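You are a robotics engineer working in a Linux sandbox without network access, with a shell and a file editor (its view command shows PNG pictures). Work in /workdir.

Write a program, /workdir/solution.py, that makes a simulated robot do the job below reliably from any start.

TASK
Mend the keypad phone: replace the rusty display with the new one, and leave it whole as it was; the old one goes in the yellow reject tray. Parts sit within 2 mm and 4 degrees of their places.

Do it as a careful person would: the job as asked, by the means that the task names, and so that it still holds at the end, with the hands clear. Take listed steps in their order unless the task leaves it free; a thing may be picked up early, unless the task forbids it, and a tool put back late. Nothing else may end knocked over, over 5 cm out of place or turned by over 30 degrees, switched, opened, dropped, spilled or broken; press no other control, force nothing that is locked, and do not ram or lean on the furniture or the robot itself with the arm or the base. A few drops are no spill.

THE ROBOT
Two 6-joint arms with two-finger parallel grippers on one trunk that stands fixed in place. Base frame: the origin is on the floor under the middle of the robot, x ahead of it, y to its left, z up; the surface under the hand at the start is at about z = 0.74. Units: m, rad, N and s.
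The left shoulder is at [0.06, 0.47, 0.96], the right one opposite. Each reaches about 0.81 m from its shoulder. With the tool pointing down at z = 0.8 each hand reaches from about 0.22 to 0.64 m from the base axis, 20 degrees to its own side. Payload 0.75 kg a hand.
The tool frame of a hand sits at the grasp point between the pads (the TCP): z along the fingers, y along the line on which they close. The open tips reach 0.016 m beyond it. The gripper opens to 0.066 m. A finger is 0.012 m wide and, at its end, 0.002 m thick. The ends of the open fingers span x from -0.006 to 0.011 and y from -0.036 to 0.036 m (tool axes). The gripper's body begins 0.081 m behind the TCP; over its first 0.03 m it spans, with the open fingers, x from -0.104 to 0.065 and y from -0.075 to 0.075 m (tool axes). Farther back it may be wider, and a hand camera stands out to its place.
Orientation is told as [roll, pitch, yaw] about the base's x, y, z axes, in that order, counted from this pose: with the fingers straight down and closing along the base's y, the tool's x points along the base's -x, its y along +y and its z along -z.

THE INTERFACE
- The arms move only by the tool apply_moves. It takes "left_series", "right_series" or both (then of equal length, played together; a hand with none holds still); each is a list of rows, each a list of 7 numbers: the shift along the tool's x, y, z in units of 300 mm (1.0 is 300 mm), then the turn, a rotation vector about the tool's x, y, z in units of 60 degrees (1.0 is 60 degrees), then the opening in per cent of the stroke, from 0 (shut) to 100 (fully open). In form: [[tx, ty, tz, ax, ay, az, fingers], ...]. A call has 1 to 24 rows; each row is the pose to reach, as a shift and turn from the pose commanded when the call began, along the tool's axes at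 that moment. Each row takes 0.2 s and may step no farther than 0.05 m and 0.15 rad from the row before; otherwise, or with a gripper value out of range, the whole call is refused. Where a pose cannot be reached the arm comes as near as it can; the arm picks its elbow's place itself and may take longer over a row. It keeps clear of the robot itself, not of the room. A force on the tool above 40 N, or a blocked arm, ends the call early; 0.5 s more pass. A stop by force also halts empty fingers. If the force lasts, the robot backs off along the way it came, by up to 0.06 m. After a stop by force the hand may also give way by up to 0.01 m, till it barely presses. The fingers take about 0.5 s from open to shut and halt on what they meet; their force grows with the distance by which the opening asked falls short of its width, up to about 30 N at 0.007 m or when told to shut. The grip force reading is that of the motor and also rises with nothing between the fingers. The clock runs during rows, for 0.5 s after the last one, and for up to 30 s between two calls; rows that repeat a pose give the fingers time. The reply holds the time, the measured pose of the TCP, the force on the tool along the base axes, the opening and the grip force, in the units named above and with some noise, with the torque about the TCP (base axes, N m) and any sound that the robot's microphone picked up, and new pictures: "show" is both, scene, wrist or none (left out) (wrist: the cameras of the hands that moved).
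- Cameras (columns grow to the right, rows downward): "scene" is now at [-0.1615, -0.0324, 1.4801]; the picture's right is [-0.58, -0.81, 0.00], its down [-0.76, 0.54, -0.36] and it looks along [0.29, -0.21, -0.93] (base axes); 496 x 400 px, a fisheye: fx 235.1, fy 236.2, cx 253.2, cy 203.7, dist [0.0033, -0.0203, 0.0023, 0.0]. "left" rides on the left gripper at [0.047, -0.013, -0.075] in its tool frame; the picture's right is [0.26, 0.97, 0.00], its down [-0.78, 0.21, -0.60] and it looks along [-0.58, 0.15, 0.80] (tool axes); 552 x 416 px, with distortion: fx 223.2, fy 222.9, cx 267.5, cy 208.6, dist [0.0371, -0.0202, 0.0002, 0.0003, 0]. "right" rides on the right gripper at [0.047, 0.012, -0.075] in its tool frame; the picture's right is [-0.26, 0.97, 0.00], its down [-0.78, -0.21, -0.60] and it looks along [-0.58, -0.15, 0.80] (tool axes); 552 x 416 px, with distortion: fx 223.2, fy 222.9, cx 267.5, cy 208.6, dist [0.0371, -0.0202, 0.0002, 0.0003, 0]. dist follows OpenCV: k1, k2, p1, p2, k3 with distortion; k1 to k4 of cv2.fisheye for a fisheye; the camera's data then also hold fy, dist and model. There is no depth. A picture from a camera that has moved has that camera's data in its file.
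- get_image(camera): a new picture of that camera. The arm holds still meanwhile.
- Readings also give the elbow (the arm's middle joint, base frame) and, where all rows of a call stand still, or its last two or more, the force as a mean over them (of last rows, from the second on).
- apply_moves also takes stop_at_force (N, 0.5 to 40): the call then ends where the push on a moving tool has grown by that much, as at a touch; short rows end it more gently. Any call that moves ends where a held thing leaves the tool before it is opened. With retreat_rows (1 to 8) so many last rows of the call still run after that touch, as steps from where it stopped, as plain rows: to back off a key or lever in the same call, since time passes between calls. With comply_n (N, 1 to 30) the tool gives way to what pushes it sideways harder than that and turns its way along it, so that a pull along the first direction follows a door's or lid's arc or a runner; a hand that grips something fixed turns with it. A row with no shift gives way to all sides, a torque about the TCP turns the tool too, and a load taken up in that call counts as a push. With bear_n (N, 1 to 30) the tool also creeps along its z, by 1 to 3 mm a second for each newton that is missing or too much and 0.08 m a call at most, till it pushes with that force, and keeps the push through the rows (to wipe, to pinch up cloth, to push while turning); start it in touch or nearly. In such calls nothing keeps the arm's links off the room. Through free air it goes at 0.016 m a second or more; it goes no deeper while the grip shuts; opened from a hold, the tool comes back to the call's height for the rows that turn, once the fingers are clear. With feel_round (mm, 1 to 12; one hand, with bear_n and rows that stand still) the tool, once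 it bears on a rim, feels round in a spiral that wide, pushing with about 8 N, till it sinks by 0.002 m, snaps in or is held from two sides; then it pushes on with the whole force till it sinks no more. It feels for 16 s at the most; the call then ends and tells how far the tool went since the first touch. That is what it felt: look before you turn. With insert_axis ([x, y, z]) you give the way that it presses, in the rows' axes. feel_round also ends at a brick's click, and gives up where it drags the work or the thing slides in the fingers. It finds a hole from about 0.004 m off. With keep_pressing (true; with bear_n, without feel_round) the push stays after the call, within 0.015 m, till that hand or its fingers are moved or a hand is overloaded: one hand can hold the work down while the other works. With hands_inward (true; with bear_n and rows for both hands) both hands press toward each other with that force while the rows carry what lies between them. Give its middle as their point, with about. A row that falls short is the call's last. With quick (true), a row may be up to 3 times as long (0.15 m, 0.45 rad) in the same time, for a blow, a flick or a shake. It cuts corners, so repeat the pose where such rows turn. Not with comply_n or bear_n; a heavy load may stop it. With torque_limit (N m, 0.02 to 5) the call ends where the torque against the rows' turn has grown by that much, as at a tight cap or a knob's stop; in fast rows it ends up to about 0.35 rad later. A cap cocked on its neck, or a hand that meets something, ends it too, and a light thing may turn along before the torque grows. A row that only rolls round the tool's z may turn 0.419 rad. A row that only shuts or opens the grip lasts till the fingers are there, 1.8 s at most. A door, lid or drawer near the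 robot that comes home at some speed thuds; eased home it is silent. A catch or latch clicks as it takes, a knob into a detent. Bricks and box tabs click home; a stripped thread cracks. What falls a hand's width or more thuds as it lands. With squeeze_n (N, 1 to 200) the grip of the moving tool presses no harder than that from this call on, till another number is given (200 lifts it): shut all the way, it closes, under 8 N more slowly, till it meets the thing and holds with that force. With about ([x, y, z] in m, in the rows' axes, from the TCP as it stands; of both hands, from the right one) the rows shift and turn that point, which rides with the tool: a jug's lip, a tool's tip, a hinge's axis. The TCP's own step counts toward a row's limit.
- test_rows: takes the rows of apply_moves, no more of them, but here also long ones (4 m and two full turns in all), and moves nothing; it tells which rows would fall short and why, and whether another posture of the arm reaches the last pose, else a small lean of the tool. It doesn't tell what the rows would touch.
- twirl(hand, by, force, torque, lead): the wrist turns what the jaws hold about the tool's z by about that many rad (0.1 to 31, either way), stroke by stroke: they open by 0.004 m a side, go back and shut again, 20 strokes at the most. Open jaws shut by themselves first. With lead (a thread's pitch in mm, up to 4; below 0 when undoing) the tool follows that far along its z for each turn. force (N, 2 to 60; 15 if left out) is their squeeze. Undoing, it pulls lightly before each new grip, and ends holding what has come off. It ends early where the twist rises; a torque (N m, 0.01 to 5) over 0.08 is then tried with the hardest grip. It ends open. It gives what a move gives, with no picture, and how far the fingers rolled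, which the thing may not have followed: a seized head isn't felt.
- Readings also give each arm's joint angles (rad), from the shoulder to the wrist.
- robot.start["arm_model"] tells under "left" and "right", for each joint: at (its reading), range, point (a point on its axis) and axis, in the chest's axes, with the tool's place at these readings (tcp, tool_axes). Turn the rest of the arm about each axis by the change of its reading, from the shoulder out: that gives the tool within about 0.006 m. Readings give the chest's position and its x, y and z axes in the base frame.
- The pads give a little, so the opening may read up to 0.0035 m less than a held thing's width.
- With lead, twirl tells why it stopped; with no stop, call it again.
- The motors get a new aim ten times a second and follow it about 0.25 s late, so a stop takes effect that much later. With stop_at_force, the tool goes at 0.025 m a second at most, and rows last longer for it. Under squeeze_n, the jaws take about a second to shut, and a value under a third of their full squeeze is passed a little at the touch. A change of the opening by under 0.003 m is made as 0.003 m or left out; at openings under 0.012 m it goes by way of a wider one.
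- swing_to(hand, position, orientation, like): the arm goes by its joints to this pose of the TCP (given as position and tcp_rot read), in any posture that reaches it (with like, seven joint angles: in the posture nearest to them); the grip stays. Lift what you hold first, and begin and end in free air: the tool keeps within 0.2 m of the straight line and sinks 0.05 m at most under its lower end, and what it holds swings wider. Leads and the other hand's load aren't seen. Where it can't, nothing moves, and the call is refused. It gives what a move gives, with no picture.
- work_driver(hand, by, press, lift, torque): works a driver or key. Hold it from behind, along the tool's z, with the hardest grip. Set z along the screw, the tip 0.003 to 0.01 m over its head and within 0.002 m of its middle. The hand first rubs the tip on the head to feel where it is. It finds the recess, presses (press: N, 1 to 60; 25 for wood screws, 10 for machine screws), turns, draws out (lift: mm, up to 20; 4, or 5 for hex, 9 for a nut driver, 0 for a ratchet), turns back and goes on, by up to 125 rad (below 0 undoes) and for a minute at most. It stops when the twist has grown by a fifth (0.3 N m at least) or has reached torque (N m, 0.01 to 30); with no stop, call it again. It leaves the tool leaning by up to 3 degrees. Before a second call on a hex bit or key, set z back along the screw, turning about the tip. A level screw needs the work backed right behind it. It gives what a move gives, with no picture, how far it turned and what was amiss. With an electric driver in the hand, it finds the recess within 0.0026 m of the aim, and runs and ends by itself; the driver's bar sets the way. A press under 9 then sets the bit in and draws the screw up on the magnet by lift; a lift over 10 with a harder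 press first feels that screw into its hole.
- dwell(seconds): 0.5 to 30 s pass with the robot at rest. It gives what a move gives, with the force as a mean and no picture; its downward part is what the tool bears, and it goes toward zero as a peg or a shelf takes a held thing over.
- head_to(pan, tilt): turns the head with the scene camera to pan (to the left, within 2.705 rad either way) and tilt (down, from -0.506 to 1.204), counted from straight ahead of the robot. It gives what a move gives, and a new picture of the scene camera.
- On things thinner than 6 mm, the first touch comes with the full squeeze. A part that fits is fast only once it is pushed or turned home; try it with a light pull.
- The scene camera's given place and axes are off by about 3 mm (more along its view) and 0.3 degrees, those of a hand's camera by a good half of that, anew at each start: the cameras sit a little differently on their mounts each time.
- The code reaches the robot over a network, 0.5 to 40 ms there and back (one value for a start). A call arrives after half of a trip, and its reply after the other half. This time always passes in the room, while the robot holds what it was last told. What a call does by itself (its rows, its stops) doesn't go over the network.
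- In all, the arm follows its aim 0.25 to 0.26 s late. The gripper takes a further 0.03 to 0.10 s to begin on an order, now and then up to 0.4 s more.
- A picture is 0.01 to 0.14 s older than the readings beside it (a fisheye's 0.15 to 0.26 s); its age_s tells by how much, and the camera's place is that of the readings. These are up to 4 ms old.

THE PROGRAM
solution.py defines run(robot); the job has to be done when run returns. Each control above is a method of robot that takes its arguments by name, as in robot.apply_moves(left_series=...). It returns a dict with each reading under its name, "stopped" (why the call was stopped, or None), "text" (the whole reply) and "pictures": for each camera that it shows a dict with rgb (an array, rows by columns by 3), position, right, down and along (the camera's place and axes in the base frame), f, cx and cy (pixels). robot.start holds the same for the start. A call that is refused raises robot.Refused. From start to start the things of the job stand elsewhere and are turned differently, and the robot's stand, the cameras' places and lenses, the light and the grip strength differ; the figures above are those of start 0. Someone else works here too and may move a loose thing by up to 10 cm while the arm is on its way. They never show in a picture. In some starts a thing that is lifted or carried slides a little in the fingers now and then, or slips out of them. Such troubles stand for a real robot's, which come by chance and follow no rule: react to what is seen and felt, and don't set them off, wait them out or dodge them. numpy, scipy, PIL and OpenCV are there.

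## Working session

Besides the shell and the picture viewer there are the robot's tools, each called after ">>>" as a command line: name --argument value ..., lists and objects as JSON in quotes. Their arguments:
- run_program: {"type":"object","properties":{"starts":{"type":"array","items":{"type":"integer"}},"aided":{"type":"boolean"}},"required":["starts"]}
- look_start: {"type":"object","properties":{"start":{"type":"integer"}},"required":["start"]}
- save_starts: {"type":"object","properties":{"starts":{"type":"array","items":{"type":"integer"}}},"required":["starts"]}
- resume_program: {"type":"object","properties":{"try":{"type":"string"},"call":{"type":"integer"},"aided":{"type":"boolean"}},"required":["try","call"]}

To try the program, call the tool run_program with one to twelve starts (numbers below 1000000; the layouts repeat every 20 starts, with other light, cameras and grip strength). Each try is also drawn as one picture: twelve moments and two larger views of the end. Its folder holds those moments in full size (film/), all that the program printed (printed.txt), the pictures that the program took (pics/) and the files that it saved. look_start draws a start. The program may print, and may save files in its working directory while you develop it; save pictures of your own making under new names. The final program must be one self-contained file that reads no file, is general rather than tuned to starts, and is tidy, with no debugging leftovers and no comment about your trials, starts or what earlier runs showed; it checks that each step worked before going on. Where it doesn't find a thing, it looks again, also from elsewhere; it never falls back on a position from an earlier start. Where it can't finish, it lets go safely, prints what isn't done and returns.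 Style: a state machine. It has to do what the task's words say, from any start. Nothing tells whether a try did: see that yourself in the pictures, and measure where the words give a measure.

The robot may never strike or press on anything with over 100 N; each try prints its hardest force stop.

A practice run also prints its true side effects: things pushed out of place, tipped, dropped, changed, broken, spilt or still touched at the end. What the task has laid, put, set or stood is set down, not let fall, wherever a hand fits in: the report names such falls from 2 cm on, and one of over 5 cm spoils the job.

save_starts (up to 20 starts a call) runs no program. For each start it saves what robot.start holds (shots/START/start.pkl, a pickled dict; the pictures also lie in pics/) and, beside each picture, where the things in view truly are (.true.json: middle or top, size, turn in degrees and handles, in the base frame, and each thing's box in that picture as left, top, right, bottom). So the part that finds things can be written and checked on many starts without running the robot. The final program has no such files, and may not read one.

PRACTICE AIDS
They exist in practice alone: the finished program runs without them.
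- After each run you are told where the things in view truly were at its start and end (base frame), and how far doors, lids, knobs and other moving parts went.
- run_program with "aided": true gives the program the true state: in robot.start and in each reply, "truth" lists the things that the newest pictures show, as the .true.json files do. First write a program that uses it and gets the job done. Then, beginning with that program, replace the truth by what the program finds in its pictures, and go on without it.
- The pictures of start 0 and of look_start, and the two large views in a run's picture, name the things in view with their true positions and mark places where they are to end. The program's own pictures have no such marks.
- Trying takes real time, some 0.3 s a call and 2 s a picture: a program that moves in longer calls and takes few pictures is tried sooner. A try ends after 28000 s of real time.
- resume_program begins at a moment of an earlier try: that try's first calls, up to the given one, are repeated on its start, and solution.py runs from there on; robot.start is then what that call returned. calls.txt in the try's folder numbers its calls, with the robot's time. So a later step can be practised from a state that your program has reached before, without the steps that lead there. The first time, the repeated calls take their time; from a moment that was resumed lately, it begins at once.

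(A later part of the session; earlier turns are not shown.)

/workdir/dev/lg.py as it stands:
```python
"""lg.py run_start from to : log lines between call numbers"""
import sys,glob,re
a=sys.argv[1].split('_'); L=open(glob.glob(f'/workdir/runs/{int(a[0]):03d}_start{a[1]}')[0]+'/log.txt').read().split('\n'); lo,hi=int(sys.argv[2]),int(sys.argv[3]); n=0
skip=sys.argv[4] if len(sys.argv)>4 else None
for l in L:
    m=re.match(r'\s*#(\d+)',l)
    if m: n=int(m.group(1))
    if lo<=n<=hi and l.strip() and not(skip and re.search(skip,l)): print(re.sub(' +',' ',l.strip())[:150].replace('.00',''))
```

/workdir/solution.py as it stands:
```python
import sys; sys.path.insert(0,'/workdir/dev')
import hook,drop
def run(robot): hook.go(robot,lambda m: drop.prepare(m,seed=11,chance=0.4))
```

>>> run_program --starts '[261,281,269,277]' --aided true

```text
start 261: the program ran to its end; ended at 1149 s after 1039 calls; force stops 0; side effects: none; picture: runs/064_start261/film.png
truly, at the start (base frame, m): new display middle [0.517, 0.182, 0.757], turned -116.0 degrees; front shell middle [0.485, -0.06, 0.771], turned -90.0 degrees; battery cover middle [0.485, -0.06, 0.778], turned -90.0 degrees; rejects top [0.419, 0.047, 0.744], turned -173.0 degrees; parts board middle [0.455, -0.26, 0.747], turned -90.0 degrees; yellow reject tray middle [0.419, 0.047, 0.751], turned -173.0 degrees; parts board middle [0.517, 0.182, 0.747], turned -115.0 degrees; leaflet middle [0.728, -0.161, 0.873], turned -87.0 degrees; yellow lead middle [0.389, 0.425, 0.742]
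truly, at the end (base frame, m): phone board middle [0.485, -0.06, 0.775], turned -90.0 degrees; blue battery middle [0.469, -0.06, 0.781], turned -90.0 degrees; front shell middle [0.485, -0.06, 0.771], turned -90.0 degrees; inner chassis middle [0.485, -0.06, 0.777], turned -90.0 degrees; battery cover middle [0.485, -0.06, 0.778], turned -91.0 degrees; rusty display middle [0.419, 0.047, 0.746], turned -173.0 degrees; rejects top [0.418, 0.046, 0.744], turned -173.0 degrees; yellow lead middle [0.389, 0.425, 0.742]; parts board middle [0.455, -0.26, 0.747], turned -90.0 degrees; parts board middle [0.517, 0.182, 0.747], turned -115.0 degrees; orange keypad phone middle [0.646, 0.378, 0.772], turned -90.0 degrees; purple phone middle [0.667, 0.466, 0.772], turned -90.0 degrees; yellow reject tray middle [0.418, 0.046, 0.751], turned -173.0 degrees; green phone middle [0.664, 0.554, 0.772], turned -90.0 degrees

start 281: the program ran to its end; ended at 966 s after 852 calls; force stops 0; side effects: none; picture: runs/064_start281/film.png
truly, at the start (base frame, m): new display middle [0.517, 0.182, 0.757], turned -116.0 degrees; front shell middle [0.485, -0.06, 0.771], turned -90.0 degrees; battery cover middle [0.485, -0.06, 0.778], turned -90.0 degrees; rejects top [0.419, 0.047, 0.744], turned -173.0 degrees; yellow reject tray middle [0.419, 0.047, 0.751], turned -173.0 degrees; parts board middle [0.455, -0.26, 0.747], turned -90.0 degrees; parts board middle [0.517, 0.182, 0.747], turned -115.0 degrees; yellow lead middle [0.389, 0.425, 0.742]
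truly, at the end (base frame, m): blue battery middle [0.469, -0.06, 0.781], turned -90.0 degrees; front shell middle [0.485, -0.06, 0.771], turned -90.0 degrees; inner chassis middle [0.485, -0.06, 0.777], turned -90.0 degrees; battery cover middle [0.485, -0.06, 0.778], turned -90.0 degrees; rusty display middle [0.42, 0.048, 0.746], turned -173.0 degrees; rejects top [0.419, 0.047, 0.744], turned -173.0 degrees; yellow lead middle [0.389, 0.425, 0.742]; parts board middle [0.455, -0.265, 0.747], turned -90.0 degrees; parts board middle [0.517, 0.182, 0.747], turned -115.0 degrees; orange keypad phone middle [0.646, 0.378, 0.772], turned -90.0 degrees; purple phone middle [0.667, 0.466, 0.772], turned -90.0 degrees; yellow reject tray middle [0.419, 0.047, 0.751], turned -173.0 degrees; green phone middle [0.664, 0.554, 0.772], turned -90.0 degrees

start 269: the program ran to its end; ended at 5370 s after 1615 calls; force stops 0; side effects: none; picture: runs/064_start269/film.png
truly, at the start (base frame, m): new display middle [0.493, 0.017, 0.757], turned -75.0 degrees; front shell middle [0.435, -0.21, 0.771], turned -90.0 degrees; battery cover middle [0.435, -0.21, 0.778], turned -90.0 degrees; rejects top [0.355, -0.02, 0.744], turned -87.0 degrees; yellow reject tray middle [0.355, -0.02, 0.751], turned -87.0 degrees; parts board middle [0.405, -0.41, 0.747], turned -90.0 degrees; parts board middle [0.493, 0.017, 0.747], turned -74.0 degrees; leaflet middle [0.673, -0.198, 0.873], turned -91.0 degrees; yellow lead middle [0.339, 0.275, 0.742]; orange keypad phone middle [0.596, 0.228, 0.772], turned -90.0 degrees; yellow wide plug middle [0.481, 0.296, 0.744], turned -90.0 degrees
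truly, at the end (base frame, m): new display middle [0.493, 0.017, 0.757], turned -75.0 degrees; phone board middle [0.405, -0.315, 0.757], turned -90.0 degrees; blue battery middle [0.405, -0.431, 0.758], turned -90.0 degrees; front shell middle [0.435, -0.21, 0.771], turned -90.0 degrees; inner chassis middle [0.405, -0.375, 0.76], turned -90.0 degrees; battery cover middle [0.405, -0.492, 0.763], turned -90.0 degrees; rejects top [0.355, -0.02, 0.744], turned -87.0 degrees; parts board middle [0.405, -0.41, 0.747], turned -90.0 degrees; yellow lead middle [0.339, 0.275, 0.742]; brown pin plug middle [0.485, 0.372, 0.744], turned -90.0 degrees; yellow wide plug middle [0.481, 0.296, 0.744], turned -90.0 degrees; yellow small plug middle [0.481, 0.254, 0.744], turned -90.0 degrees; green phone middle [0.614, 0.404, 0.772], turned -90.0 degrees; purple phone middle [0.617, 0.316, 0.772], turned -90.0 degrees; orange keypad phone middle [0.596, 0.228, 0.772], turned -90.0 degrees; leaflet middle [0.673, -0.198, 0.873], turned -91.0 degrees

start 277: the program ran to its end; ended at 949 s after 943 calls; force stops 0; side effects: none; picture: runs/064_start277/film.png
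truly, at the start (base frame, m): new display middle [0.474, 0.046, 0.757], turned -89.0 degrees; front shell middle [0.435, -0.06, 0.771], turned -90.0 degrees; battery cover middle [0.435, -0.06, 0.778], turned -90.0 degrees; rejects top [0.355, 0.13, 0.744], turned -87.0 degrees; parts board middle [0.405, -0.26, 0.747], turned -90.0 degrees; yellow reject tray middle [0.355, 0.13, 0.751], turned -87.0 degrees; parts board middle [0.474, 0.046, 0.747], turned -88.0 degrees; yellow lead middle [0.339, 0.425, 0.742]; leaflet middle [0.701, -0.035, 0.873], turned -84.0 degrees; orange keypad phone middle [0.596, 0.378, 0.772], turned -90.0 degrees
truly, at the end (base frame, m): new display middle [0.456, -0.06, 0.771], turned -90.0 degrees; front shell middle [0.435, -0.06, 0.771], turned -90.0 degrees; battery cover middle [0.435, -0.06, 0.778], turned -91.0 degrees; rusty display middle [0.358, 0.128, 0.746], turned -87.0 degrees; rejects top [0.356, 0.129, 0.744], turned -87.0 degrees; yellow lead middle [0.339, 0.425, 0.742]; parts board middle [0.405, -0.26, 0.747], turned -90.0 degrees; yellow wide plug middle [0.481, 0.446, 0.744], turned -90.0 degrees; brown pin plug middle [0.485, 0.522, 0.744], turned -90.0 degrees; orange keypad phone middle [0.596, 0.378, 0.772], turned -90.0 degrees; yellow reject tray middle [0.356, 0.129, 0.751], turned -87.0 degrees; purple phone middle [0.617, 0.466, 0.772], turned -90.0 degrees; green phone middle [0.614, 0.554, 0.772], turned -90.0 degrees
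```

```bash
cd /workdir; python3 dev/sm.py 64; cat dev/use.sh; ls
```

```text
064_261  cov:L[d-5 t14 z26]SL bat:L cha:L boa:L[d-68 t17 z0]S<fingers did not close on it>#189NNSTL rus:NL[d84 t179 z0^]L new:LIg boa:Ig cha:I[d-87 t175 z2^]NSTLLIgP bat:Ig cov:IgP END#1036 
064_269  cov:L bat:L cha:L boa:L rus:<fingers did not close on it>#161<cannot find rusty display>#237<cannot find rusty display>#318<cannot find rusty display>#394<cannot find rusty display>#474<cannot find rusty display>#550<cannot find rusty display>#622<cannot find rusty display>#707<cannot find rusty display>#779<cannot find rusty display>#860<cannot find rusty display>#935<cannot find rusty display>#1007<cannot find rusty display>#1079<cannot find rusty display>#1153<cannot find rusty display>#1232<cannot find rusty display>#1306<cannot find rusty display>#1382<cannot find rusty display>#1458<cannot find rusty display>#1530<cannot find rusty display>#1609 END#1612 !!!!!!
064_277  cov:L bat:L[d-13 t5 z38]L cha:L boa:L[d-44 t13 z0]NSLNSL rus:NL[d10 t6 z29]LL new:LIgg boa:Ig<SLIP>#606 cha:IgP bat:Ig cov:I[d-70 t9 z7]IgggP END#940 
064_281  cov:L bat:L cha:L boa:L rus:L[d36 t0 z0]L new:LIg boa:I[d-79 t36 z0]S<fingers did not close on it>#368NSTLIg cha:I[d-88 t18 z0]SLIg bat:I[d-52 t165 z0^]STLIg cov:I[d-146 t0 z15]IgP END#849 
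#!/bin/sh
# use.sh plain | log | drop "args"
cd /workdir
case $1 in
plain) python3 -c "import sys; sys.path.insert(0,'dev'); import build; open('solution.py','w').write(build.source())";;
log) printf "import sys; sys.path.insert(0,'/workdir/dev')\nimport hook\ndef run(robot): hook.go(robot)\n" > solution.py;;
drop) printf "import sys; sys.path.insert(0,'/workdir/dev')\nimport hook,drop\ndef run(robot): hook.go(robot,lambda m: drop.prepare(m,$2))\n" > solution.py;;
esac
dev
lay.py
pics
runs
shots
solution.py
src
start0
tile.py
```

```bash
cd /workdir; dev/use.sh plain; ls runs | tail -8; ls runs/064_269 | head; head -c 5000 runs/064_269/printed.txt
```

```text
063_start263
063_start267
063_start268
063_start273
064_start261
064_start269
064_start277
064_start281ls: cannot access 'runs/064_269': No such file or directory
head: cannot open 'runs/064_269/printed.txt' for reading: No such file or directory
```

```bash
cd /workdir; cat src/f_mender.py
```

```text
# ---------------------------------------------------------------- the job

TRAVEL = TABLE + 85             # the empty fingers clear everything at this height
LEANS = sorted(np.arange(-0.3, 0.46, 0.05), key=lambda lean: abs(lean - 0.01))
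EASY_LEAN = 0.22                # a part is rather handed on than gripped with more lean
MEETING = frame(350, 0, 930)    # where one hand takes a part from the other
WORK = frame(400, -100, TABLE)  # the middle of the work area, till the jig is found
MAP, MAP_SIZE, MAP_CELL = frame(350, 0, TABLE), 60, 4
PUSH_LENGTHS = (8, *range(20, 161, 20))
RUN_UP = 12                     # a push begins so far from the part
TRIES = 20                      # grasps and troubles that one move may take
SLOT_TRIES = 6                  # after so many a part is left on the table instead of the rails

# A way to get at a part: the hand's pose in the part's frame, and its shift if it is to push.
Remedy = namedtuple("Remedy", "state cost hand shift", defaults=[(0, 0, 0)])


class Mender:
    """The state machine. Each state is a method that returns the next state."""

    def __init__(self, robot):
        self.robot, self.sounds = robot, []
        self.arms = [Arm(robot, side, self.sounds) for side in ("right", "left")]
        self.jig, self.rails, self.tray = (
            Thing("jig", JIG), Thing("rails", RAILS, kept=FOUND), Thing("reject tray", TRAY))
        self.stack = [
            Part("cover", (COVER, COVER_OVER), (116, 50, 15.5), seat=(0, 29.7), hold=(-18, 5),
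                 play=11, guide=12, slot=(0, -81), snaps=True),
            Part("battery", (BATTERY, BATTERY_OVER), (53, 34, 5), seat=(-16.05, 37.7),
                 hold=(0, 1.8), play=8, slot=(0, -21)),
            Part("chassis", (CHASSIS, CHASSIS_OVER), (112, 46, 5), seat=(0, 32.7),
                 hold=(-12, 1.5), play=9, guide=5, slot=(0, 35), snaps=True),
            Part("board", (BOARD, BOARD_OVER), (108, 42, 3), seat=(0, 33), hold=(-1, -1.8),
                 play=6, guide=4.5, slot=(0, 95))]
        old, new = Display("rusty display", True), Display("new display", False)
        self.parts = [*self.stack, old, new]
        self.moves = [*((part, self.rails) for part in self.stack), (old, self.tray),
                      *((part, self.jig) for part in [new, *self.stack[::-1]])]
        self.inside = {*self.stack, old}
        self.arm = None         # the arm that is out over the table
        self.span = STROKE      # how wide the part is between its fingers
        self.grip = None        # the held part's pose in the hand
        self.origin = None      # the pose in which the held part lay
        self.goal = None        # the pose in which the held part is to end
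        self.ground = None      # what it is to lie in or on; None for the table
        self.bare = None        # map of the free table, as the head's camera last showed it
        self.tries = 0          # spent on the present move
        self.remedy = None      # chosen for a part that lies badly
        self.sprung = False     # a catch of the phone was heard to give
        self.failures = []      # poses of the hand that were tried since a part last came up

    @property
    def part(self):
        return self.moves[0][0]

    @property
    def place(self):
        return self.moves[0][1]

    def run(self):
        state = self.survey
        while state:
            try:
                state = state()
            except (Trouble, self.robot.Refused) as trouble:
                print(f"{self.part.name} to {self.place.name}: {trouble}")
                self.tries += 1
                state = self.recover if self.tries <= TRIES + 2 else self.finish

    # -- states

    def survey(self):
        """Finds the phone."""
        for arm in self.arms:
            arm.find_fingers()
            self.park(arm)
        cover = self.stack[0]
        self.find(cover)
        self.jig.pose = cover.pose @ inv(cover.seat)
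        self.find(self.jig)
        for part in self.inside:
            part.pose = self.jig.pose @ part.seat
        return self.look

    def look(self):
        """Sees where the part is, and so what is left to do with it."""
        part, place = self.part, self.place
        if place.lost:
            self.find(place)
        self.find(part)
        if place is self.rails and self.tries > SLOT_TRIES:
            part.slot = None
        if norm((part.pose - self.goals()[0])[:2, 3]) < 60:
            self.watch(place)
        arrived = self.arrived()
        if arrived and (place is not self.jig or not part.snaps or self.heard("snap")):
            return self.advance
        self.tries += 1
        if self.tries > TRIES:
            return self.finish
        if arrived:
            return self.press
        self.origin = flat(part.pose, part.pose[2, 3])
        return self.pick if self.handy() else self.salvage

    def advance(self):
        """Goes on to the next move."""
        part, place = self.moves.pop(0)
        if place is self.jig:
            self.inside.add(part)
        self.tries = 0
        return self.look if self.moves else self.finish

    def pick(self):
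        """Takes the part up by its usual grasp."""
        part = self.part
        self.seize(self.plan())
        self.lift()
        if self.ground is self.jig:
            ready = part.well_held(inv(self.grip)) and not self.sprung
            return self.insert if ready else self.put_aside
        return self.put_aside if self.ground is self.rails and part.slot is None else self.lay

    def salvage(self):
        """Looks round a part that lies badly, and chooses how to get at it."""
        if self.rails.lost:
            self.find(self.rails)
            self.find(self.part)
        part, view = self.part, self.arm.view()
        for thing in (self.jig, self.rails, self.tray, *self.parts):
            if thing is not part and thing not in self.inside and not thing.lost \
                    and norm((thing.pose - part.pose)[:2, 3]) < 60 + thing.extent:
                self.follow(view, thing, 60)
        if self.handy():
            return self.pick
        remedies = [Remedy(self.rescue, *grasp) for grasp in self.free_grasps(part.pose)]
        if min(map(self.cost, remedies), default=np.inf) > 4:
            remedies += [Remedy(self.nudge, *push) for push in self.free_pushes()]
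        if not self.wrong_side_up() and slope(part.pose) < 0.3:
            remedies.append(Remedy(self.pick, 12, part.grasp(0)))
        remedies = [remedy for remedy in remedies if self.arm_for(remedy)]
        if not remedies:
            raise Trouble("there is no room to grip or push it")
        self.remedy = min(remedies, key=self.cost)
        self.hand_to(self.arm_for(self.remedy))
        return self.remedy.state

    def rescue(self):
        """Takes the part up by a makeshift grasp."""
        self.seize(self.remedy.hand)
        self.lift()
        return self.turn_over if self.wrong_side_up() else self.put_aside

    def nudge(self):
        """Pushes the part with the shut fingers to where there is more room."""
        arm, part, hand, length = self.arm, self.part, self.remedy.hand, norm(self.remedy.shift)
        self.failures.append(part.pose @ hand)
        arm.set_opening(0)
        self.travel(frame(z=45) @ part.pose @ hand)
        part.track(arm.view(), [])
        self.touch_down(part.pose @ hand, 1)
        arm.push(0)
        start, way = frame(z=0.4) @ arm.pose, self.remedy.shift / length
        for done in np.linspace(0, length, int(length / 8) + 2)[1:]:
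            arm.move(frame(*done * way) @ start, pace=4)
            start = frame(z=0.8 * (arm.force[2] > 4)) @ start
            if norm((frame(*done * way) @ start - arm.pose)[:2, 3]) > 7:
                break
        arm.move(frame(*-4 * way) @ arm.pose, frame(z=50) @ arm.pose, pace=6)
        part.pose = frame(*max(done - RUN_UP, 0) * way) @ part.pose
        return self.look

    def turn_over(self):
        """Hands an overturned part to the other hand, which so gets it upright."""
        giver, part, grip = self.arm, self.part, self.grip
        taker = self.arms[giver is self.arms[0]]
        hand = frame(yaw=quarters(heading(grip))) @ inv(grip)
        held = MEETING @ frame(roll=(np.arcsin(hand[1, 2]) - giver.sign * np.pi) / 2)
        giver.move(at_height(giver.pose, MEETING[2, 3]), giver.waiting, held @ hand)
        facing = held @ frame(z=part.size[2], roll=np.pi)
        beside = 0 if abs(hand[0, 3]) > 18 else hand[0, 3] - np.copysign(18, hand[0, 3])
        self.arm, self.grip = taker, None
        part.roll_over()
        try:
            taker.set_opening(STROKE)
            taker.move(taker.waiting, facing @ part.stance)
            floors = [(part.body, facing @ frame(z=z), LEVEL) for z in (-15, 0, 15)]
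            if not part.search(taker.view(), facing, [], attitudes=[floors]):
                raise Trouble("the other hand's camera does not show it")
            yaw = quarters(heading(inv(part.pose) @ facing))
            self.seize(part.grasp(0.15, beside, part.hold[1], yaw=yaw))
        except Trouble:
            self.arm, self.grip = giver, grip
            part.roll_over()
            raise
        finally:
            idle = taker if self.arm is giver else giver
            idle.set_opening(STROKE)
            idle.move(idle.pose @ frame(z=70), idle.waiting)
            self.park(idle)
            self.arm.move(self.arm.waiting)
        return self.put_aside

    def put_aside(self):
        """Chooses where to lay a part that is not held well enough for the phone."""
        part, goals, rails, ways = self.part, self.goals(), self.rails, []
        if self.place is self.tray and not self.tray.lost:
            ways = [(self.tray, goal) for goal in goals]
        elif part.slot is not None and not rails.lost and self.roomy(rails.pose @ part.slot):
            ways = [(rails, rails.pose @ part.slot)]
        spots = self.bare_spots()
        spots = chain((spot for spot in spots if self.leads_on(spot, goals)), spots, [self.origin])
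        for self.ground, self.goal in chain(ways, ((None, spot) for spot in spots)):
            if self.brings(self.arm, inv(self.grip), self.goal):
                return self.lay
        raise Trouble("there is no free place to lay it")

    def lay(self):
        """Sets the held part down on the rails, in the tray or on the table."""
        goal, ground = self.goal, self.ground
        self.carry(goal)
        if ground:
            spot = inv(ground.pose) @ goal
            self.watch(ground)
            goal = flat(ground.pose @ spot, goal[2, 3])
        else:
            self.watch(self.part)
        self.touch_down(goal @ inv(self.grip))
        self.release()
        return self.refasten if self.sprung else self.look

    def insert(self):
        """Lowers the held part into its seat, watching it and the jig."""
        self.carry(self.jig.pose @ self.part.seat)
        for _ in range(4):
            self.watch(self.jig)
            if not self.part.well_held(inv(self.grip)):
                return self.put_aside
            self.hover(self.part.guide + 4)
            if self.glide():
                self.release()
                return self.look
            self.lift()
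        raise Trouble("it does not sink into its seat")

    def press(self):
        """Pushes the seated part home; if it does not snap in, it is seated anew."""
        return self.look if any(self.push_home(self.part, x) for x in (0, -35, 12)) else self.pick

    def refasten(self):
        """Pushes home what is in the phone already."""
        self.sprung = False
        top = next(part for part in self.stack if part in self.inside)
        self.find(top)
        self.push_home(top, -top.seat[0, 3])
        self.sounds.clear()
        return self.look

    def recover(self):
        """Gets the hand clear; a part that it still holds is first put down."""
        if self.grip is not None and self.holds():
            self.lift()
            self.arm.swing(self.arm.pose)
            return self.put_aside
        if self.arm:
            self.release()
            self.arm.swing(self.arm.pose)
        if self.tries > TRIES:
            return self.finish
        return self.survey if self.jig.sighting is None else self.look

    def finish(self):
        """Lets go, takes the hands away and tells what is left."""
        try:
            if self.grip is not None:
                height = (self.arm.pose @ self.grip)[2, 3]
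                self.touch_down(frame(z=min(self.part.clear - height, 0)) @ self.arm.pose, 65)
                self.release()
            for arm in self.arms:
                self.park(arm)
        except (Trouble, self.robot.Refused) as trouble:
            print(f"the hands are not clear: {trouble}")
        for part, place in self.moves:
            print(f"not done: {part.name} to {place.name}")

    # -- judging and planning

    def holds(self):
        """Whether the fingers stand as wide as they do on the part."""
        return abs(self.arm.width - self.span + 1.1) < 2.5

    def heard(self, sound):
        """Whether this was the last sound of a catch: "snap" as it takes, "pop" as it gives."""
        return self.sounds[-1:] == [sound]

    def arrived(self):
        """Whether the part was last seen lying properly in its place."""
        part, place = self.part, self.place
        if place is self.tray:
            where = inv(place.pose) @ part.pose
            return np.all(np.abs(where[:3, 3]) < (26, 36, 10)) and slope(where) < 0.2
        if part.overturned:
            return False
        aside, above = part.misfit(self.goals()[0])
        if place is self.rails:
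            return aside < 11 and abs(above) < 6 and slope(part.pose) < 0.12
        return aside < part.leeway and above < part.leeway + 0.2

    def wrong_side_up(self):
        return self.part.overturned and self.place is not self.tray

    def handy(self):
        """Whether the part lies so that its usual grasp is worth a try."""
        part = self.part
        return not self.wrong_side_up() and slope(part.pose) < 0.15 \
            and self.dislike(part.grasp(0)) < 3 and self.roomy(part.pose) \
            and self.transfer(part.pose, [part.pose]) is not None

    def roomy(self, pose):
        """Whether there is room for the usual grasp, were the part in this pose."""
        part = self.part
        points = apply(part.grasp(0), hand_points(part.size[1] + part.play))
        points[:, 2] = np.maximum(points[:, 2], 1)
        return self.gaps(apply(pose, points), pose).min() > -2.5

    def dislike(self, attempt):
        """What it costs that attempts like this one have failed."""
        misses = [offset(other, self.part.pose @ attempt) for other in self.failures]
        return sum(2 * np.exp(-norm(miss / np.repeat([20, 0.5], 3)) ** 2) for miss in misses)

    def cost(self, remedy):
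        return remedy.cost + self.dislike(remedy.hand) + 2 * (self.arm_for(remedy) is not self.arm)
< truncated lines 335-470 >
... for cost, _ in grasps])

    def push_starts(self, spot, shift):
        """Costs and poses under a spot from which the shut fingers are free to shift so."""
        fingertips = hand_points(0)
        for roll, lean in product((0, -0.3, 0.3), (0, 0.25, 0.45, -0.3)):
            for depth in (7, 5, 3.5, 2.5, 1.5, 0.7):
                start = frame(*(spot + (0, 0, TIP * abs(np.sin(lean)) - depth)), roll, -lean)
                gaps = self.gaps(swept(apply(start, fingertips), shift), self.part.pose)
                if gaps.min() > 0 and self.able_arm(start, frame(*shift) @ start):
                    grounded = frame(z=-2.5 if gaps[0].min() < 2 else 0) @ start
                    yield 2 / depth + 2 * slope(start), grounded
                    break

    # -- looking

    def overview(self):
        """The head camera's view, with the arms out of the way."""
        if self.arm:
            self.park(self.arm)
        picture = self.robot.get_image(camera="scene")["pictures"]["scene"]
        view = View(picture, camera_pose(picture))
        rgb = cv2.GaussianBlur(np.log(view.laid_on(MAP, MAP_SIZE, MAP_CELL)[0] + 20), (0, 0), 1)
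        self.bare = norm(np.gradient(rgb, axis=(0, 1)), axis=(0, 3)) < 0.04
        return view

    def guesses(self, thing):
        """Where to look, and how well the thing has to show there.

        First where it last was, then round there, then where the head's camera hints, then all
        over the work area.
        """
        if thing.pose is not None:
            last = thing.pose
            yield last, FOUND
            for aside in ((0, 0, 0), (0, 100, -50), (0, -100, -50), (-60, 0, -50)):
                yield from ((pose, SURE) for pose in self.scan(thing, *last[:2, 3], aside))
        view, tried = self.without_others(self.overview(), thing), []
        for _, pose in thing.hints(view, thing.attitudes(WORK)[0], 420, 4, 8):
            if len(tried) < 7 and self.at_work(pose) \
                    and all(norm((pose - other)[:2, 3]) > 40 for other in tried):
                tried.append(pose)
                yield pose, SURE
        x, y = (WORK if self.jig.lost else self.jig.pose)[:2, 3]
        for ahead, aside in product((0, -110, 90), (0, 150, -150, 280, -280)):
            yield from ((pose, SURE) for pose in self.scan(thing, x + ahead, y + aside)
                        if self.at_work(pose))

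    def at_work(self, pose):
        """Whether a pose is in the work area round the jig; other people's things are beyond."""
        x, y = (pose - (WORK if self.jig.lost else self.jig.pose))[:2, 3]
        return x < 130 and abs(y) < 345

    def scan(self, thing, x, y, aside=(0, 0, 0)):
        """Searches a wide stretch of the table from high up; gives the pose found, if any."""
        stances = [frame(*aside) @ frame(x - back, y, TABLE + 150, pitch=-back / 400)
                   for back in (40, 80, 120)]
        for stance, arm in product(stances, self.nearest(stances[0])):
            if arm.reaches(stance):
                view = self.without_others(self.view_from(arm, stance), thing)
                radius = 90 if any(aside) else 140
                if thing.search(view, frame(x, y, TABLE), self.blockers(thing), radius):
                    yield thing.pose
                return

    def nearest(self, pose):
        """The arms, the one that is best placed for this pose first."""
        return sorted(self.arms, key=lambda arm: arm.distance(pose) - 100 * (arm is self.arm))

    def view_from(self, arm, stance):
        self.take_over(arm)
        self.travel(stance)
        if arm.opening < 40:
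            arm.set_opening(STROKE)
        return arm.view()

    def without_others(self, view, thing):
        """The view with the parts hidden that are known to lie elsewhere."""
        for part in self.parts:
            if part is not thing and not part.lost and part not in self.inside:
                view.hide(apply(part.pose, part.body.edges[:, POINT]))
        return view

    def find(self, thing):
        """Looks here and there till a hand's camera shows the thing."""
        last = thing.pose
        for guess, needed in self.guesses(thing):
            for arm in self.nearest(guess):
                if self.inspect(arm, thing, guess) and thing.score > needed:
                    return
        thing.pose, thing.score = last, 0.0
        raise Trouble(f"cannot find the {thing.name}")

    def inspect(self, arm, thing, guess):
        """Looks at a place from above; tells whether the thing is there."""
        for _ in range(3):
            level = flat(guess, guess[2, 3])
            aside = frame(*70 * guess[:2, 2] * (slope(guess) > 1))
            stances = (aside @ level @ frame(yaw=yaw) @ frame(pitch=-lean) @ thing.stance
                       for yaw in (0, np.pi, -0.5, 0.5, -1.5, 1.5) for lean in LEANS)
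            stance = next(filter(arm.looks_from, stances), None)
            if stance is None:
                return False
            view = self.view_from(arm, stance)
            if not thing.search(view, guess, self.blockers(thing)):
                return False
            moved, guess = offset(level, flat(thing.pose, level[2, 3])), thing.pose
            if norm(moved[:2]) < 20 and abs(moved[5]) < 0.3:
                break
        return self.calibrate(arm, thing, view)

    def calibrate(self, arm, thing, view):
        """Trims the arm's readings by a thing just seen; tells whether that is still in sight."""
        seen = thing.pose
        if thing is self.jig:
            thing.pose, arm.levelled = arm.level(thing.pose, TABLE), True
        elif not arm.levelled and not thing.handled and thing.score > SURE:
            thing.pose = arm.level(thing.pose, thing.pose[2, 3])
        if not arm.squared and thing in self.parts and thing.score > SURE:
            start, before = arm.pose, thing.pose
            steps = [frame(x, y * arm.sign) for x, y in ((0, 45), (0, -45), (-32, 32), (32, 32))]
            shown = [len(view.visible(thing.body, inv(step) @ seen)) * arm.reaches(step @ start)
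                     for step in steps]
            arm.move(steps[np.minimum(shown, 100).argmax()] @ start)
            if not self.follow(arm.view(), thing, 30):
                return False
            thing.pose = arm.square((arm.pose - start)[:3, 3], before, thing.pose)
        return True

    def part_solids(self, but=None):
        """The solids and poses of the parts whose places are known."""
        return [(part.body.solids, self.jig.pose @ part.seat if part in self.inside else part.pose)
                for part in self.parts
                if part is not but and (part in self.inside or part.pose is not None)]

    def blockers(self, thing):
        """What may hide the jig, the rails or the tray: the parts, with a margin."""
        if isinstance(thing, Part):
            return []
        return [(solids + (-2, 2, -2, 2, 0, 0), pose) for solids, pose in self.part_solids()]

    def follow(self, view, thing, radius):
        """Finds the thing in this view, where it should be or else within this radius."""
        blockers = self.blockers(thing)
        return thing.track(view, blockers) or thing.search(view, thing.pose, blockers, radius)

    def watch(self, thing):
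        """Takes a picture and brings the thing's pose up to date, and that of a held part."""
        view, part = self.arm.view(), self.part
        if self.grip is not None:
            part.pose = self.arm.pose @ self.grip
            if not part.track(view, []) and thing is self.jig:
                raise Trouble("it has shifted in the fingers")
            self.grip = inv(self.arm.pose) @ part.pose
            if thing is part:
                return
        if not self.follow(view, thing, 30):
            raise Trouble(f"lost sight of the {thing.name}")

    # -- moving

    def park(self, arm):
        if arm is self.arm:
            arm.move(at_height(arm.pose, max(TRAVEL + 30, arm.pose[2, 3])))
            self.arm = None
        arm.swing(frame(300, 400 * arm.sign, 960))

    def take_over(self, arm):
        """Makes this the arm that works; the other one gets out of its way."""
        if self.arm is not arm:
            if self.arm:
                self.park(self.arm)
            self.arm = arm

    def hand_to(self, arm):
        """Leaves the part to this arm, which first has to see it for itself."""
        if arm is not self.arm and not self.inspect(arm, self.part, self.part.pose):
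            raise Trouble("the other hand's camera does not show it")

    def travel(self, goal):
        """Moves the hand to a pose by a way that clears everything."""
        arm, way = self.arm, error(self.arm.pose, goal)
        if norm(way[:2]) > 40 or abs(way[5]) > 0.6:
            for pose in (arm.pose, goal):
                height = TRAVEL if pose[0, 3] > BASE_CORNER[0] + 60 else BASE_CORNER[1]
                if pose[2, 3] < height - 10:
                    arm.move(at_height(pose, height))
        arm.move(goal)

    def seize(self, grasp):
        """Leads the fingers round the part by sight and shuts them on it."""
        arm, part = self.arm, self.part
        self.span, part.handled = part.span(grasp), True
        body, place = part.body, part.pose[:3, 3]
        self.failures.append(part.pose @ grasp)
        arm.set_opening(self.span + part.play)
        self.travel(part.pose @ frame(*30 * way_in(grasp)) @ grasp)
        for height in (part.size[2] - grasp[2, 3] + self.span / 2 * abs(grasp[2, 1]) + 7, 3.5):
            self.watch(part)
            turn = norm(offset(arm.pose, part.pose @ grasp)[3:])
            if part.body is not body or turn > 0.3 or norm(part.pose[:3, 3] - place) > 20:
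                raise Trouble("it lies otherwise than it seemed")
            arm.move(part.pose @ frame(*height * way_in(grasp)) @ grasp, pace=5)
        miss = np.full(6, np.inf)
        for leeway in np.linspace(1.2, 3, 12):
            self.watch(part)
            before, miss = miss, offset(part.pose @ grasp, arm.pose)
            if norm(miss[:3] / [1.5, 0.8, 0.5]) < leeway or arm.force[2] > 5:
                break
            stalled = miss[2] > 0.5 and abs(miss[2] - before[2]) < 0.15
            (arm.move if stalled else arm.steer)(part.pose @ grasp)
        reached = grasp @ frame(miss[0], 0, miss[2], pitch=miss[4])
        if part.bite(reached) < 0.4:
            raise Trouble("the fingers do not get round it")
        arm.set_opening(0)
        if not self.holds():
            raise Trouble("the fingers did not close on it")
        self.grip = inv(reached)
        self.watch(part)
        self.inside.discard(part)
        if self.heard("pop") and self.place is self.jig:
            self.sprung = any(other.snaps for other in self.inside)
        self.sounds.clear()

    def lift(self):
        """Draws the held part up out of what holds it, and out from under the phone or the base."""
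        arm, start, held = self.arm, self.arm.pose, self.arm.pose @ self.grip
        _, y, z = (inv(self.jig.pose) @ held)[:3, 3]
        away = frame(*self.jig.pose[:3, 1] * np.sign(y) * (12 if abs(y) < 70 and z < 22 else 0))
        away[0, 3] += max(BASE_CORNER[0] - apply(held, self.part.corners)[:, 0].min(), 0)
        arm.move(frame(z=5) @ start, pace=2)
        for force in (5, 8, 12, 16, 22):
            if arm.pose[2, 3] > start[2, 3] + 1.5:
                break
            arm.push(force)
        else:
            raise Trouble("it does not come off")
        arm.move(away @ arm.pose, away @ frame(z=self.part.guide + 8) @ start, pace=3)
        self.failures.clear()

    def carry(self, goal):
        """Brings the held part over a goal, low but clear of everything."""
        arm, part, held = self.arm, self.part, self.arm.pose @ self.grip
        start, end = (flat(pose, part.clear) @ inv(self.grip) for pose in (held, goal))
        if not arm.reaches(start):
            start = frame(z=part.clear - apply(held, part.corners)[:, 2].min()) @ arm.pose
        for pose in (start, end):
            arm.move(pose, pace=15)

    def touch_down(self, pose, depth=14):
        """Lowers the hand to about this pose, till it bears on something."""
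        arm = self.arm
        arm.move(frame(z=9) @ pose, pace=6)
        for height in np.arange(7, -depth, -1.5):
            arm.steer(frame(z=height) @ pose)
            if arm.force[2] > 4 or arm.pose[2, 3] > pose[2, 3] + height + 2.5:
                break

    def seat_miss(self):
        """Looks, and tells how far the held part is off its seat."""
        self.watch(self.jig)
        return offset(self.jig.pose @ self.part.seat, self.part.pose)

    def over_seat(self, height):
        return self.jig.pose @ self.part.seat @ frame(z=height) @ inv(self.grip)

    def hover(self, height):
        """Brings the held part square over its seat."""
        for _ in range(6):
            self.arm.move(self.over_seat(height + 6), self.over_seat(height), pace=3.5)
            miss = self.seat_miss() - [0, 0, height, 0, 0, 0]
            if np.all(np.abs(miss) < [1.2, 1.2, 1.5, 0.015, 0.015, 0.005]):
                break

    def glide(self):
        """Steers the held part down while it is square; tells whether it sank onto its seat."""
        arm, part = self.arm, self.part
        miss = self.seat_miss()
        height = miss[2]
        for _ in range(40):
            square = norm(miss[:2]) < 0.6 or miss[2] < 0.7 * part.sunk
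            height = min(height, miss[2] + 0.5) - 1.3 if square else miss[2] - 0.3
            arm.steer(self.over_seat(height))
            miss = self.seat_miss()
            if arm.force[2] > 5 or height < min(miss[2] - 3, 0):
                break
        if miss[2] > part.sunk + 1.5:
            return False
        arm.push(-4)
        self.watch(self.jig)
        aside, above = part.misfit(self.jig.pose @ part.seat)
        return aside < part.leeway and above < part.sunk

    def push_home(self, part, x):
        """Presses on a part in the phone with the shut fingertips; tells whether it snapped in."""
        arm = self.arm
        spots = [frame(x, 0, part.size[2], pitch=-lean) for lean in LEANS]
        spot = next((spot for spot in spots if arm.reaches(part.pose @ spot)), spots[0])
        arm.set_opening(0)
        self.travel(frame(z=20) @ part.pose @ spot)
        self.watch(part)
        self.touch_down(part.pose @ spot)
        for force in (10, 14, 18, 22, 26):
            if not self.heard("snap"):
                arm.push(-force)
        arm.move(frame(z=20) @ arm.pose, pace=6)
        return self.heard("snap")

    def release(self):
        """Opens the fingers and takes them up and away."""
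        arm, part = self.arm, self.part
        if self.grip is not None:
            part.pose, self.grip = arm.pose @ self.grip, None
        arm.set_opening(self.span + part.play)
        arm.move(frame(z=25) @ arm.pose, pace=6)


def run(robot):
    Mender(robot).run()
```

```bash
cd /workdir; ls runs/064_start269 | head; grep -v "^\s" runs/064_start269/printed.txt | cut -c1-220 | head -60; python3 dev/lg.py 64_269 140 240 '^\s*(move|steer|open|seen|--|level|square)' | cut -c1-200 | head -90
```

```text
calls.txt
film
film.png
log.txt
mot.pkl
pics
printed.txt
rec.pkl
solution.py
#141 == look board > rails
#143 board ok 1/214/1.0 n8 [404.40 -317.76 753.65 | -1 -4 -10] T[ 405 -315] z755 y0 t0
#144 rails ok 0.97/135/0.9 n1 [403.91 -412.41 740.23 | 2 -1 -5]
#144 == look rusty display > reject tray
#149 reject tray ok 1/111/0.8 n2 [357.08 -21.70 740.54 | -6 55 36] T[355 -20] z740 y3 t0
#151 rusty display ok 0.97/187/0.9 n4 [456.46 -211.50 768.57 | -1 -2 -6] T[ 456 -210] z769 y0 t0
#151 == pick rusty display > reject tray
plan right 0 [357.08 -21.70 744 | 0 0 36]
#154 rusty display ok 0.97/187/0.9 n1 [456.31 -210.95 768.82 | 2 0 -7] T[ 456 -210] z769 y0 t0
#156 rusty display ok 0.97/187/0.9 n1 [456.03 -210.95 769.10 | 4 2 -6] T[ 456 -210] z769 y0 t0
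#158 rusty display ok 0.97/187/0.9 n1 [455.85 -210.96 769.30 | 3 1 -6] T[ 456 -210] z769 y0 t0
#160 rusty display ok 0.97/186/0.9 n1 [456.01 -211.01 769.37 | 3 1 -5] T[ 456 -210] z769 y0 t0
PRINT rusty display to reject tray: the fingers did not close on it
#161 == recover rusty display > reject tray
#164 == look rusty display > reject tray
#166 rusty display NO 0/0 n0 T[ 455 -212] z769 y2 t90
#166 rusty display NO 0/0 n0 T[ 455 -212] z769 y2 t90
#168 rusty display NO 0/0 n0 T[ 455 -212] z769 y2 t90
#168 rusty display^ ok 0.72/76/0.6 n2 [470.22 -219.91 762.54 | -1642 -2 -3] T[ 455 -212] z769 y2 t90
#171 rusty display NO 0/0 n0 T[ 455 -212] z769 y2 t90
#171 rusty display NO 0/0 n0 T[ 455 -212] z769 y2 t90
#174 rusty display NO 0/0 n0 T[ 455 -212] z769 y2 t90
#174 rusty display NO 0/0 n0 T[ 455 -212] z769 y2 t90
#176 rusty display NO 0/0 n0 T[ 455 -212] z769 y2 t90
#176 rusty display NO 0/0 n0 T[ 455 -212] z769 y2 t90
#178 rusty display NO 0/0 n0 T[ 455 -212] z769 y2 t90
#178 rusty display NO 0/0 n0 T[ 455 -212] z769 y2 t90
#184 rusty display NO 0/0 n0 T[ 455 -212] z769 y2 t90
#184 rusty display NO 0/0 n0 T[ 455 -212] z769 y2 t90
#188 rusty display NO 1/187/0.9 n3 [493.26 17.97 756.95 | 5 8 256]
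#188 rusty display NO 1/187/0.9 n7 [493.26 17.97 756.95 | 5 8 256]
#193 rusty display NO 1/187/0.9 n6 [493.53 16.44 754.95 | 13 -19 287]
#193 rusty display NO 1/187/0.9 n8 [493.53 16.44 754.95 | 13 -19 287]
#197 rusty display NO 0/0 n0 T[ 455 -212] z769 y2 t90
#197 rusty display NO 0/0 n0 T[ 455 -212] z769 y2 t90
#199 rusty display NO 0/0 n0 T[ 455 -212] z769 y2 t90
#199 rusty display NO 0/0 n0 T[ 455 -212] z769 y2 t90
#201 rusty display NO 0/0 n0 T[ 455 -212] z769 y2 t90
#201 rusty display NO 0/0 n0 T[ 455 -212] z769 y2 t90
#205 rusty display NO 0.97/119/0.9 n9 [499.98 21.33 753.84 | 33 -28 279] T[ 455 -212] z769 y2 t90
#205 rusty display NO 0.98/120/0.9 n13 [502.26 20.99 750.73 | 24 -56 282] T[ 455 -212] z769 y2 t90
#209 rusty display NO 0/0 n0 T[ 455 -212] z769 y2 t90
#209 rusty display NO 0/0 n0 T[ 455 -212] z769 y2 t90
#211 rusty display NO 0/0 n0 T[ 455 -212] z769 y2 t90
#211 rusty display NO 0/0 n0 T[ 455 -212] z769 y2 t90
#213 rusty display NO 0/0 n0 T[ 455 -212] z769 y2 t90
#213 rusty display NO 0/0 n0 T[ 455 -212] z769 y2 t90
#215 rusty display NO 0/0 n0 T[ 455 -212] z769 y2 t90
#215 rusty display NO 0.78/59/0.5 n1 [318.39 -323.57 760.97 | -959 952 -1343] T[ 455 -212] z769 y2 t90
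#219 rusty display NO 0/0 n0
#219 rusty display NO 0/0 n0
#223 rusty display NO 0/0 n0
#223 rusty display NO 0/0 n0
#225 rusty display NO 0/0 n0 T[ 455 -212] z769 y2 t90
#225 rusty display NO 0/0 n0 T[ 455 -212] z769 y2 t90
#227 rusty display NO 1/163/0.9 n5 [496.63 17.65 754.08 | 17 -5 262] T[ 455 -212] z769 y2 t90
#227 rusty display NO 1/163/0.9 n11 [496.63 17.65 754.08 | 17 -5 262] T[ 455 -212] z769 y2 t90
#229 rusty display NO 0/0 n0 T[ 455 -212] z769 y2 t90
#229 rusty display NO 0/0 n0 T[ 455 -212] z769 y2 t90
#233 rusty display NO 1/165/0.9 n7 [498.72 19.59 753.37 | 20 -11 280] T[ 455 -212] z769 y2 t90
#233 rusty display NO 1/165/0.9 n12 [498.72 19.59 753.37 | 20 -11 280] T[ 455 -212] z769 y2 t90
#237 rusty display NO 0/0 n0
#237 rusty display NO 0/0 n0
PRINT rusty display to reject tray: cannot find the rusty display
#237 == recover rusty display > reject tray
#240 == look rusty display > reject tray
```

```bash
cd /workdir; python3 dev/lg.py 64_269 150 168 'zzzz' | cut -c1-220 | head -60; ls runs/064_start269/pics | sed -n 60,80p; python3 dev/ov.py x 64_269:158 64_269:160 64_269:166 64_269:168; cat dev/drop.py
```

```text
#151 rusty display ok 0.97/187/0.9 n4 [456.46 -211.50 768.57 | -1 -2 -6] T[ 456 -210] z769 y0 t0
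#151 == pick rusty display > reject tray
plan right 0 [357.08 -21.70 744 | 0 0 36]
open 45.0 -> 44.6 [442.51 -215.15 814.64 | 1 -6 -3] f [2.4 1.8 0.6]
move [-1.08 0.98 -0.66 | 0 1 1] f [-2.4 -0.9 0.2]
#154 rusty display ok 0.97/187/0.9 n1 [456.31 -210.95 768.82 | 2 0 -7] T[ 456 -210] z769 y0 t0
move [-1.24 0.17 0.06 | 0 1 4] f [ 0.8 -0.1 1.6]
#156 rusty display ok 0.97/187/0.9 n1 [456.03 -210.95 769.10 | 4 2 -6] T[ 456 -210] z769 y0 t0
move [0.66 -0.08 1 | -1 3 -2] f [-2.4 -1.3 0.6]
#158 rusty display ok 0.97/187/0.9 n1 [455.85 -210.96 769.30 | 3 1 -6] T[ 456 -210] z769 y0 t0
steer [-0.67 -0.87 -0.18 | 3 -1 -3] f [1.1 0.1 5.3]
#160 rusty display ok 0.97/186/0.9 n1 [456.01 -211.01 769.37 | 3 1 -5] T[ 456 -210] z769 y0 t0
seen rusty display pick [-0.06 -0.02 0.05 | 3 3 0] 1
open 0 -> 2.9 [454.72 -212.83 770.35 | 5 -2 -11] f [ 1. 0.4 -0.8]
PRINT rusty display to reject tray: the fingers did not close on it
#161 == recover rusty display > reject tray
-- release
open 45.0 -> 44.6 [453.70 -210.21 770.94 | 7 -2 -8] f [-0.2 0.4 -0.2]
move [0.05 0.33 -0.43 | -1 0 0] f [ 1.3 0.5 -2.2]
#164 == look rusty display > reject tray
move [-0.26 0.56 -1.15 | 1 2 -5] f [ 3.3 1.9 -0.9]
#166 rusty display NO 0/0 n0 T[ 455 -212] z769 y2 t90
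#166 rusty display NO 0/0 n0 T[ 455 -212] z769 y2 t90
move [1 -0.20 2.15 | -3 -4 1] f [ 3.1 1.6 -1.2]
#168 rusty display NO 0/0 n0 T[ 455 -212] z769 y2 t90
#168 rusty display^ ok 0.72/76/0.6 n2 [470.22 -219.91 762.54 | -1642 -2 -3] T[ 455 -212] z769 y2 t90
move [-0.09 -1.48 -0.22 | 1 -3 3] f [-3.3 -2.1 -0.1]
move [-0.41 -0.62 -0.80 | 2 4 -1] f [0.5 0.7 0.6]
094_right.png
097_right.json
097_right.png
1003_right.json
1003_right.png
1008_right.json
1008_right.png
100_right.json
100_right.png
1010_right.json
1010_right.png
1012_right.json
1012_right.png
1014_right.json
1014_right.png
1016_right.json
1016_right.png
1020_scene.json
1020_scene.png
1023_right.json
1023_right.png
"""practice only: lets the carried part fall at random places, to exercise the recovery"""
from hook import *
def prepare(m,seed=0,chance=1.0,only=None):
    rng=np.random.default_rng(seed+int(1e4*abs(sum(m.robot.start['left_position']))+1e4*abs(m.robot.start['right_tcp_rot'][0])))
    carry=m.carry; done=set()
    def carry2(goal):
        key=m.moves[0]; a=flat(m.arm.pose@m.grip,m.part.clear); b=flat(goal,m.part.clear); J=m.jig.pose[:2,3]
        da,db=norm(a[:2,3]-J),norm(b[:2,3]-J)
        if key not in done and min(da,db)<30:
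            done.add(key)
            if rng.random()<chance and (not only or m.part.name in only):
                e=error(a,b); ss=np.linspace(0,1,400); d=np.abs(a[1,3]+ss*e[1]-J[1])
                want=rng.uniform(0,90) if rng.random()<.8 else rng.uniform(0,d.max())
                s=ss[np.argmin(np.abs(d-want))]
                p=frame(*(a[:3,3]+s*e[:3]),yaw=heading(a)+s*e[5])
                m.arm.move(a@inv(m.grip),pace=15); m.arm.move(p@inv(m.grip),pace=15)
                m.arm.set_opening(m.span+m.part.play)
                log('DROP',m.part.name,f'{(m.arm.pose@m.grip)[1,3]-J[1]:.0f}')
                m.arm.width=0
                raise Trouble('let fall')
        carry(goal)
    m.carry=carry2
```

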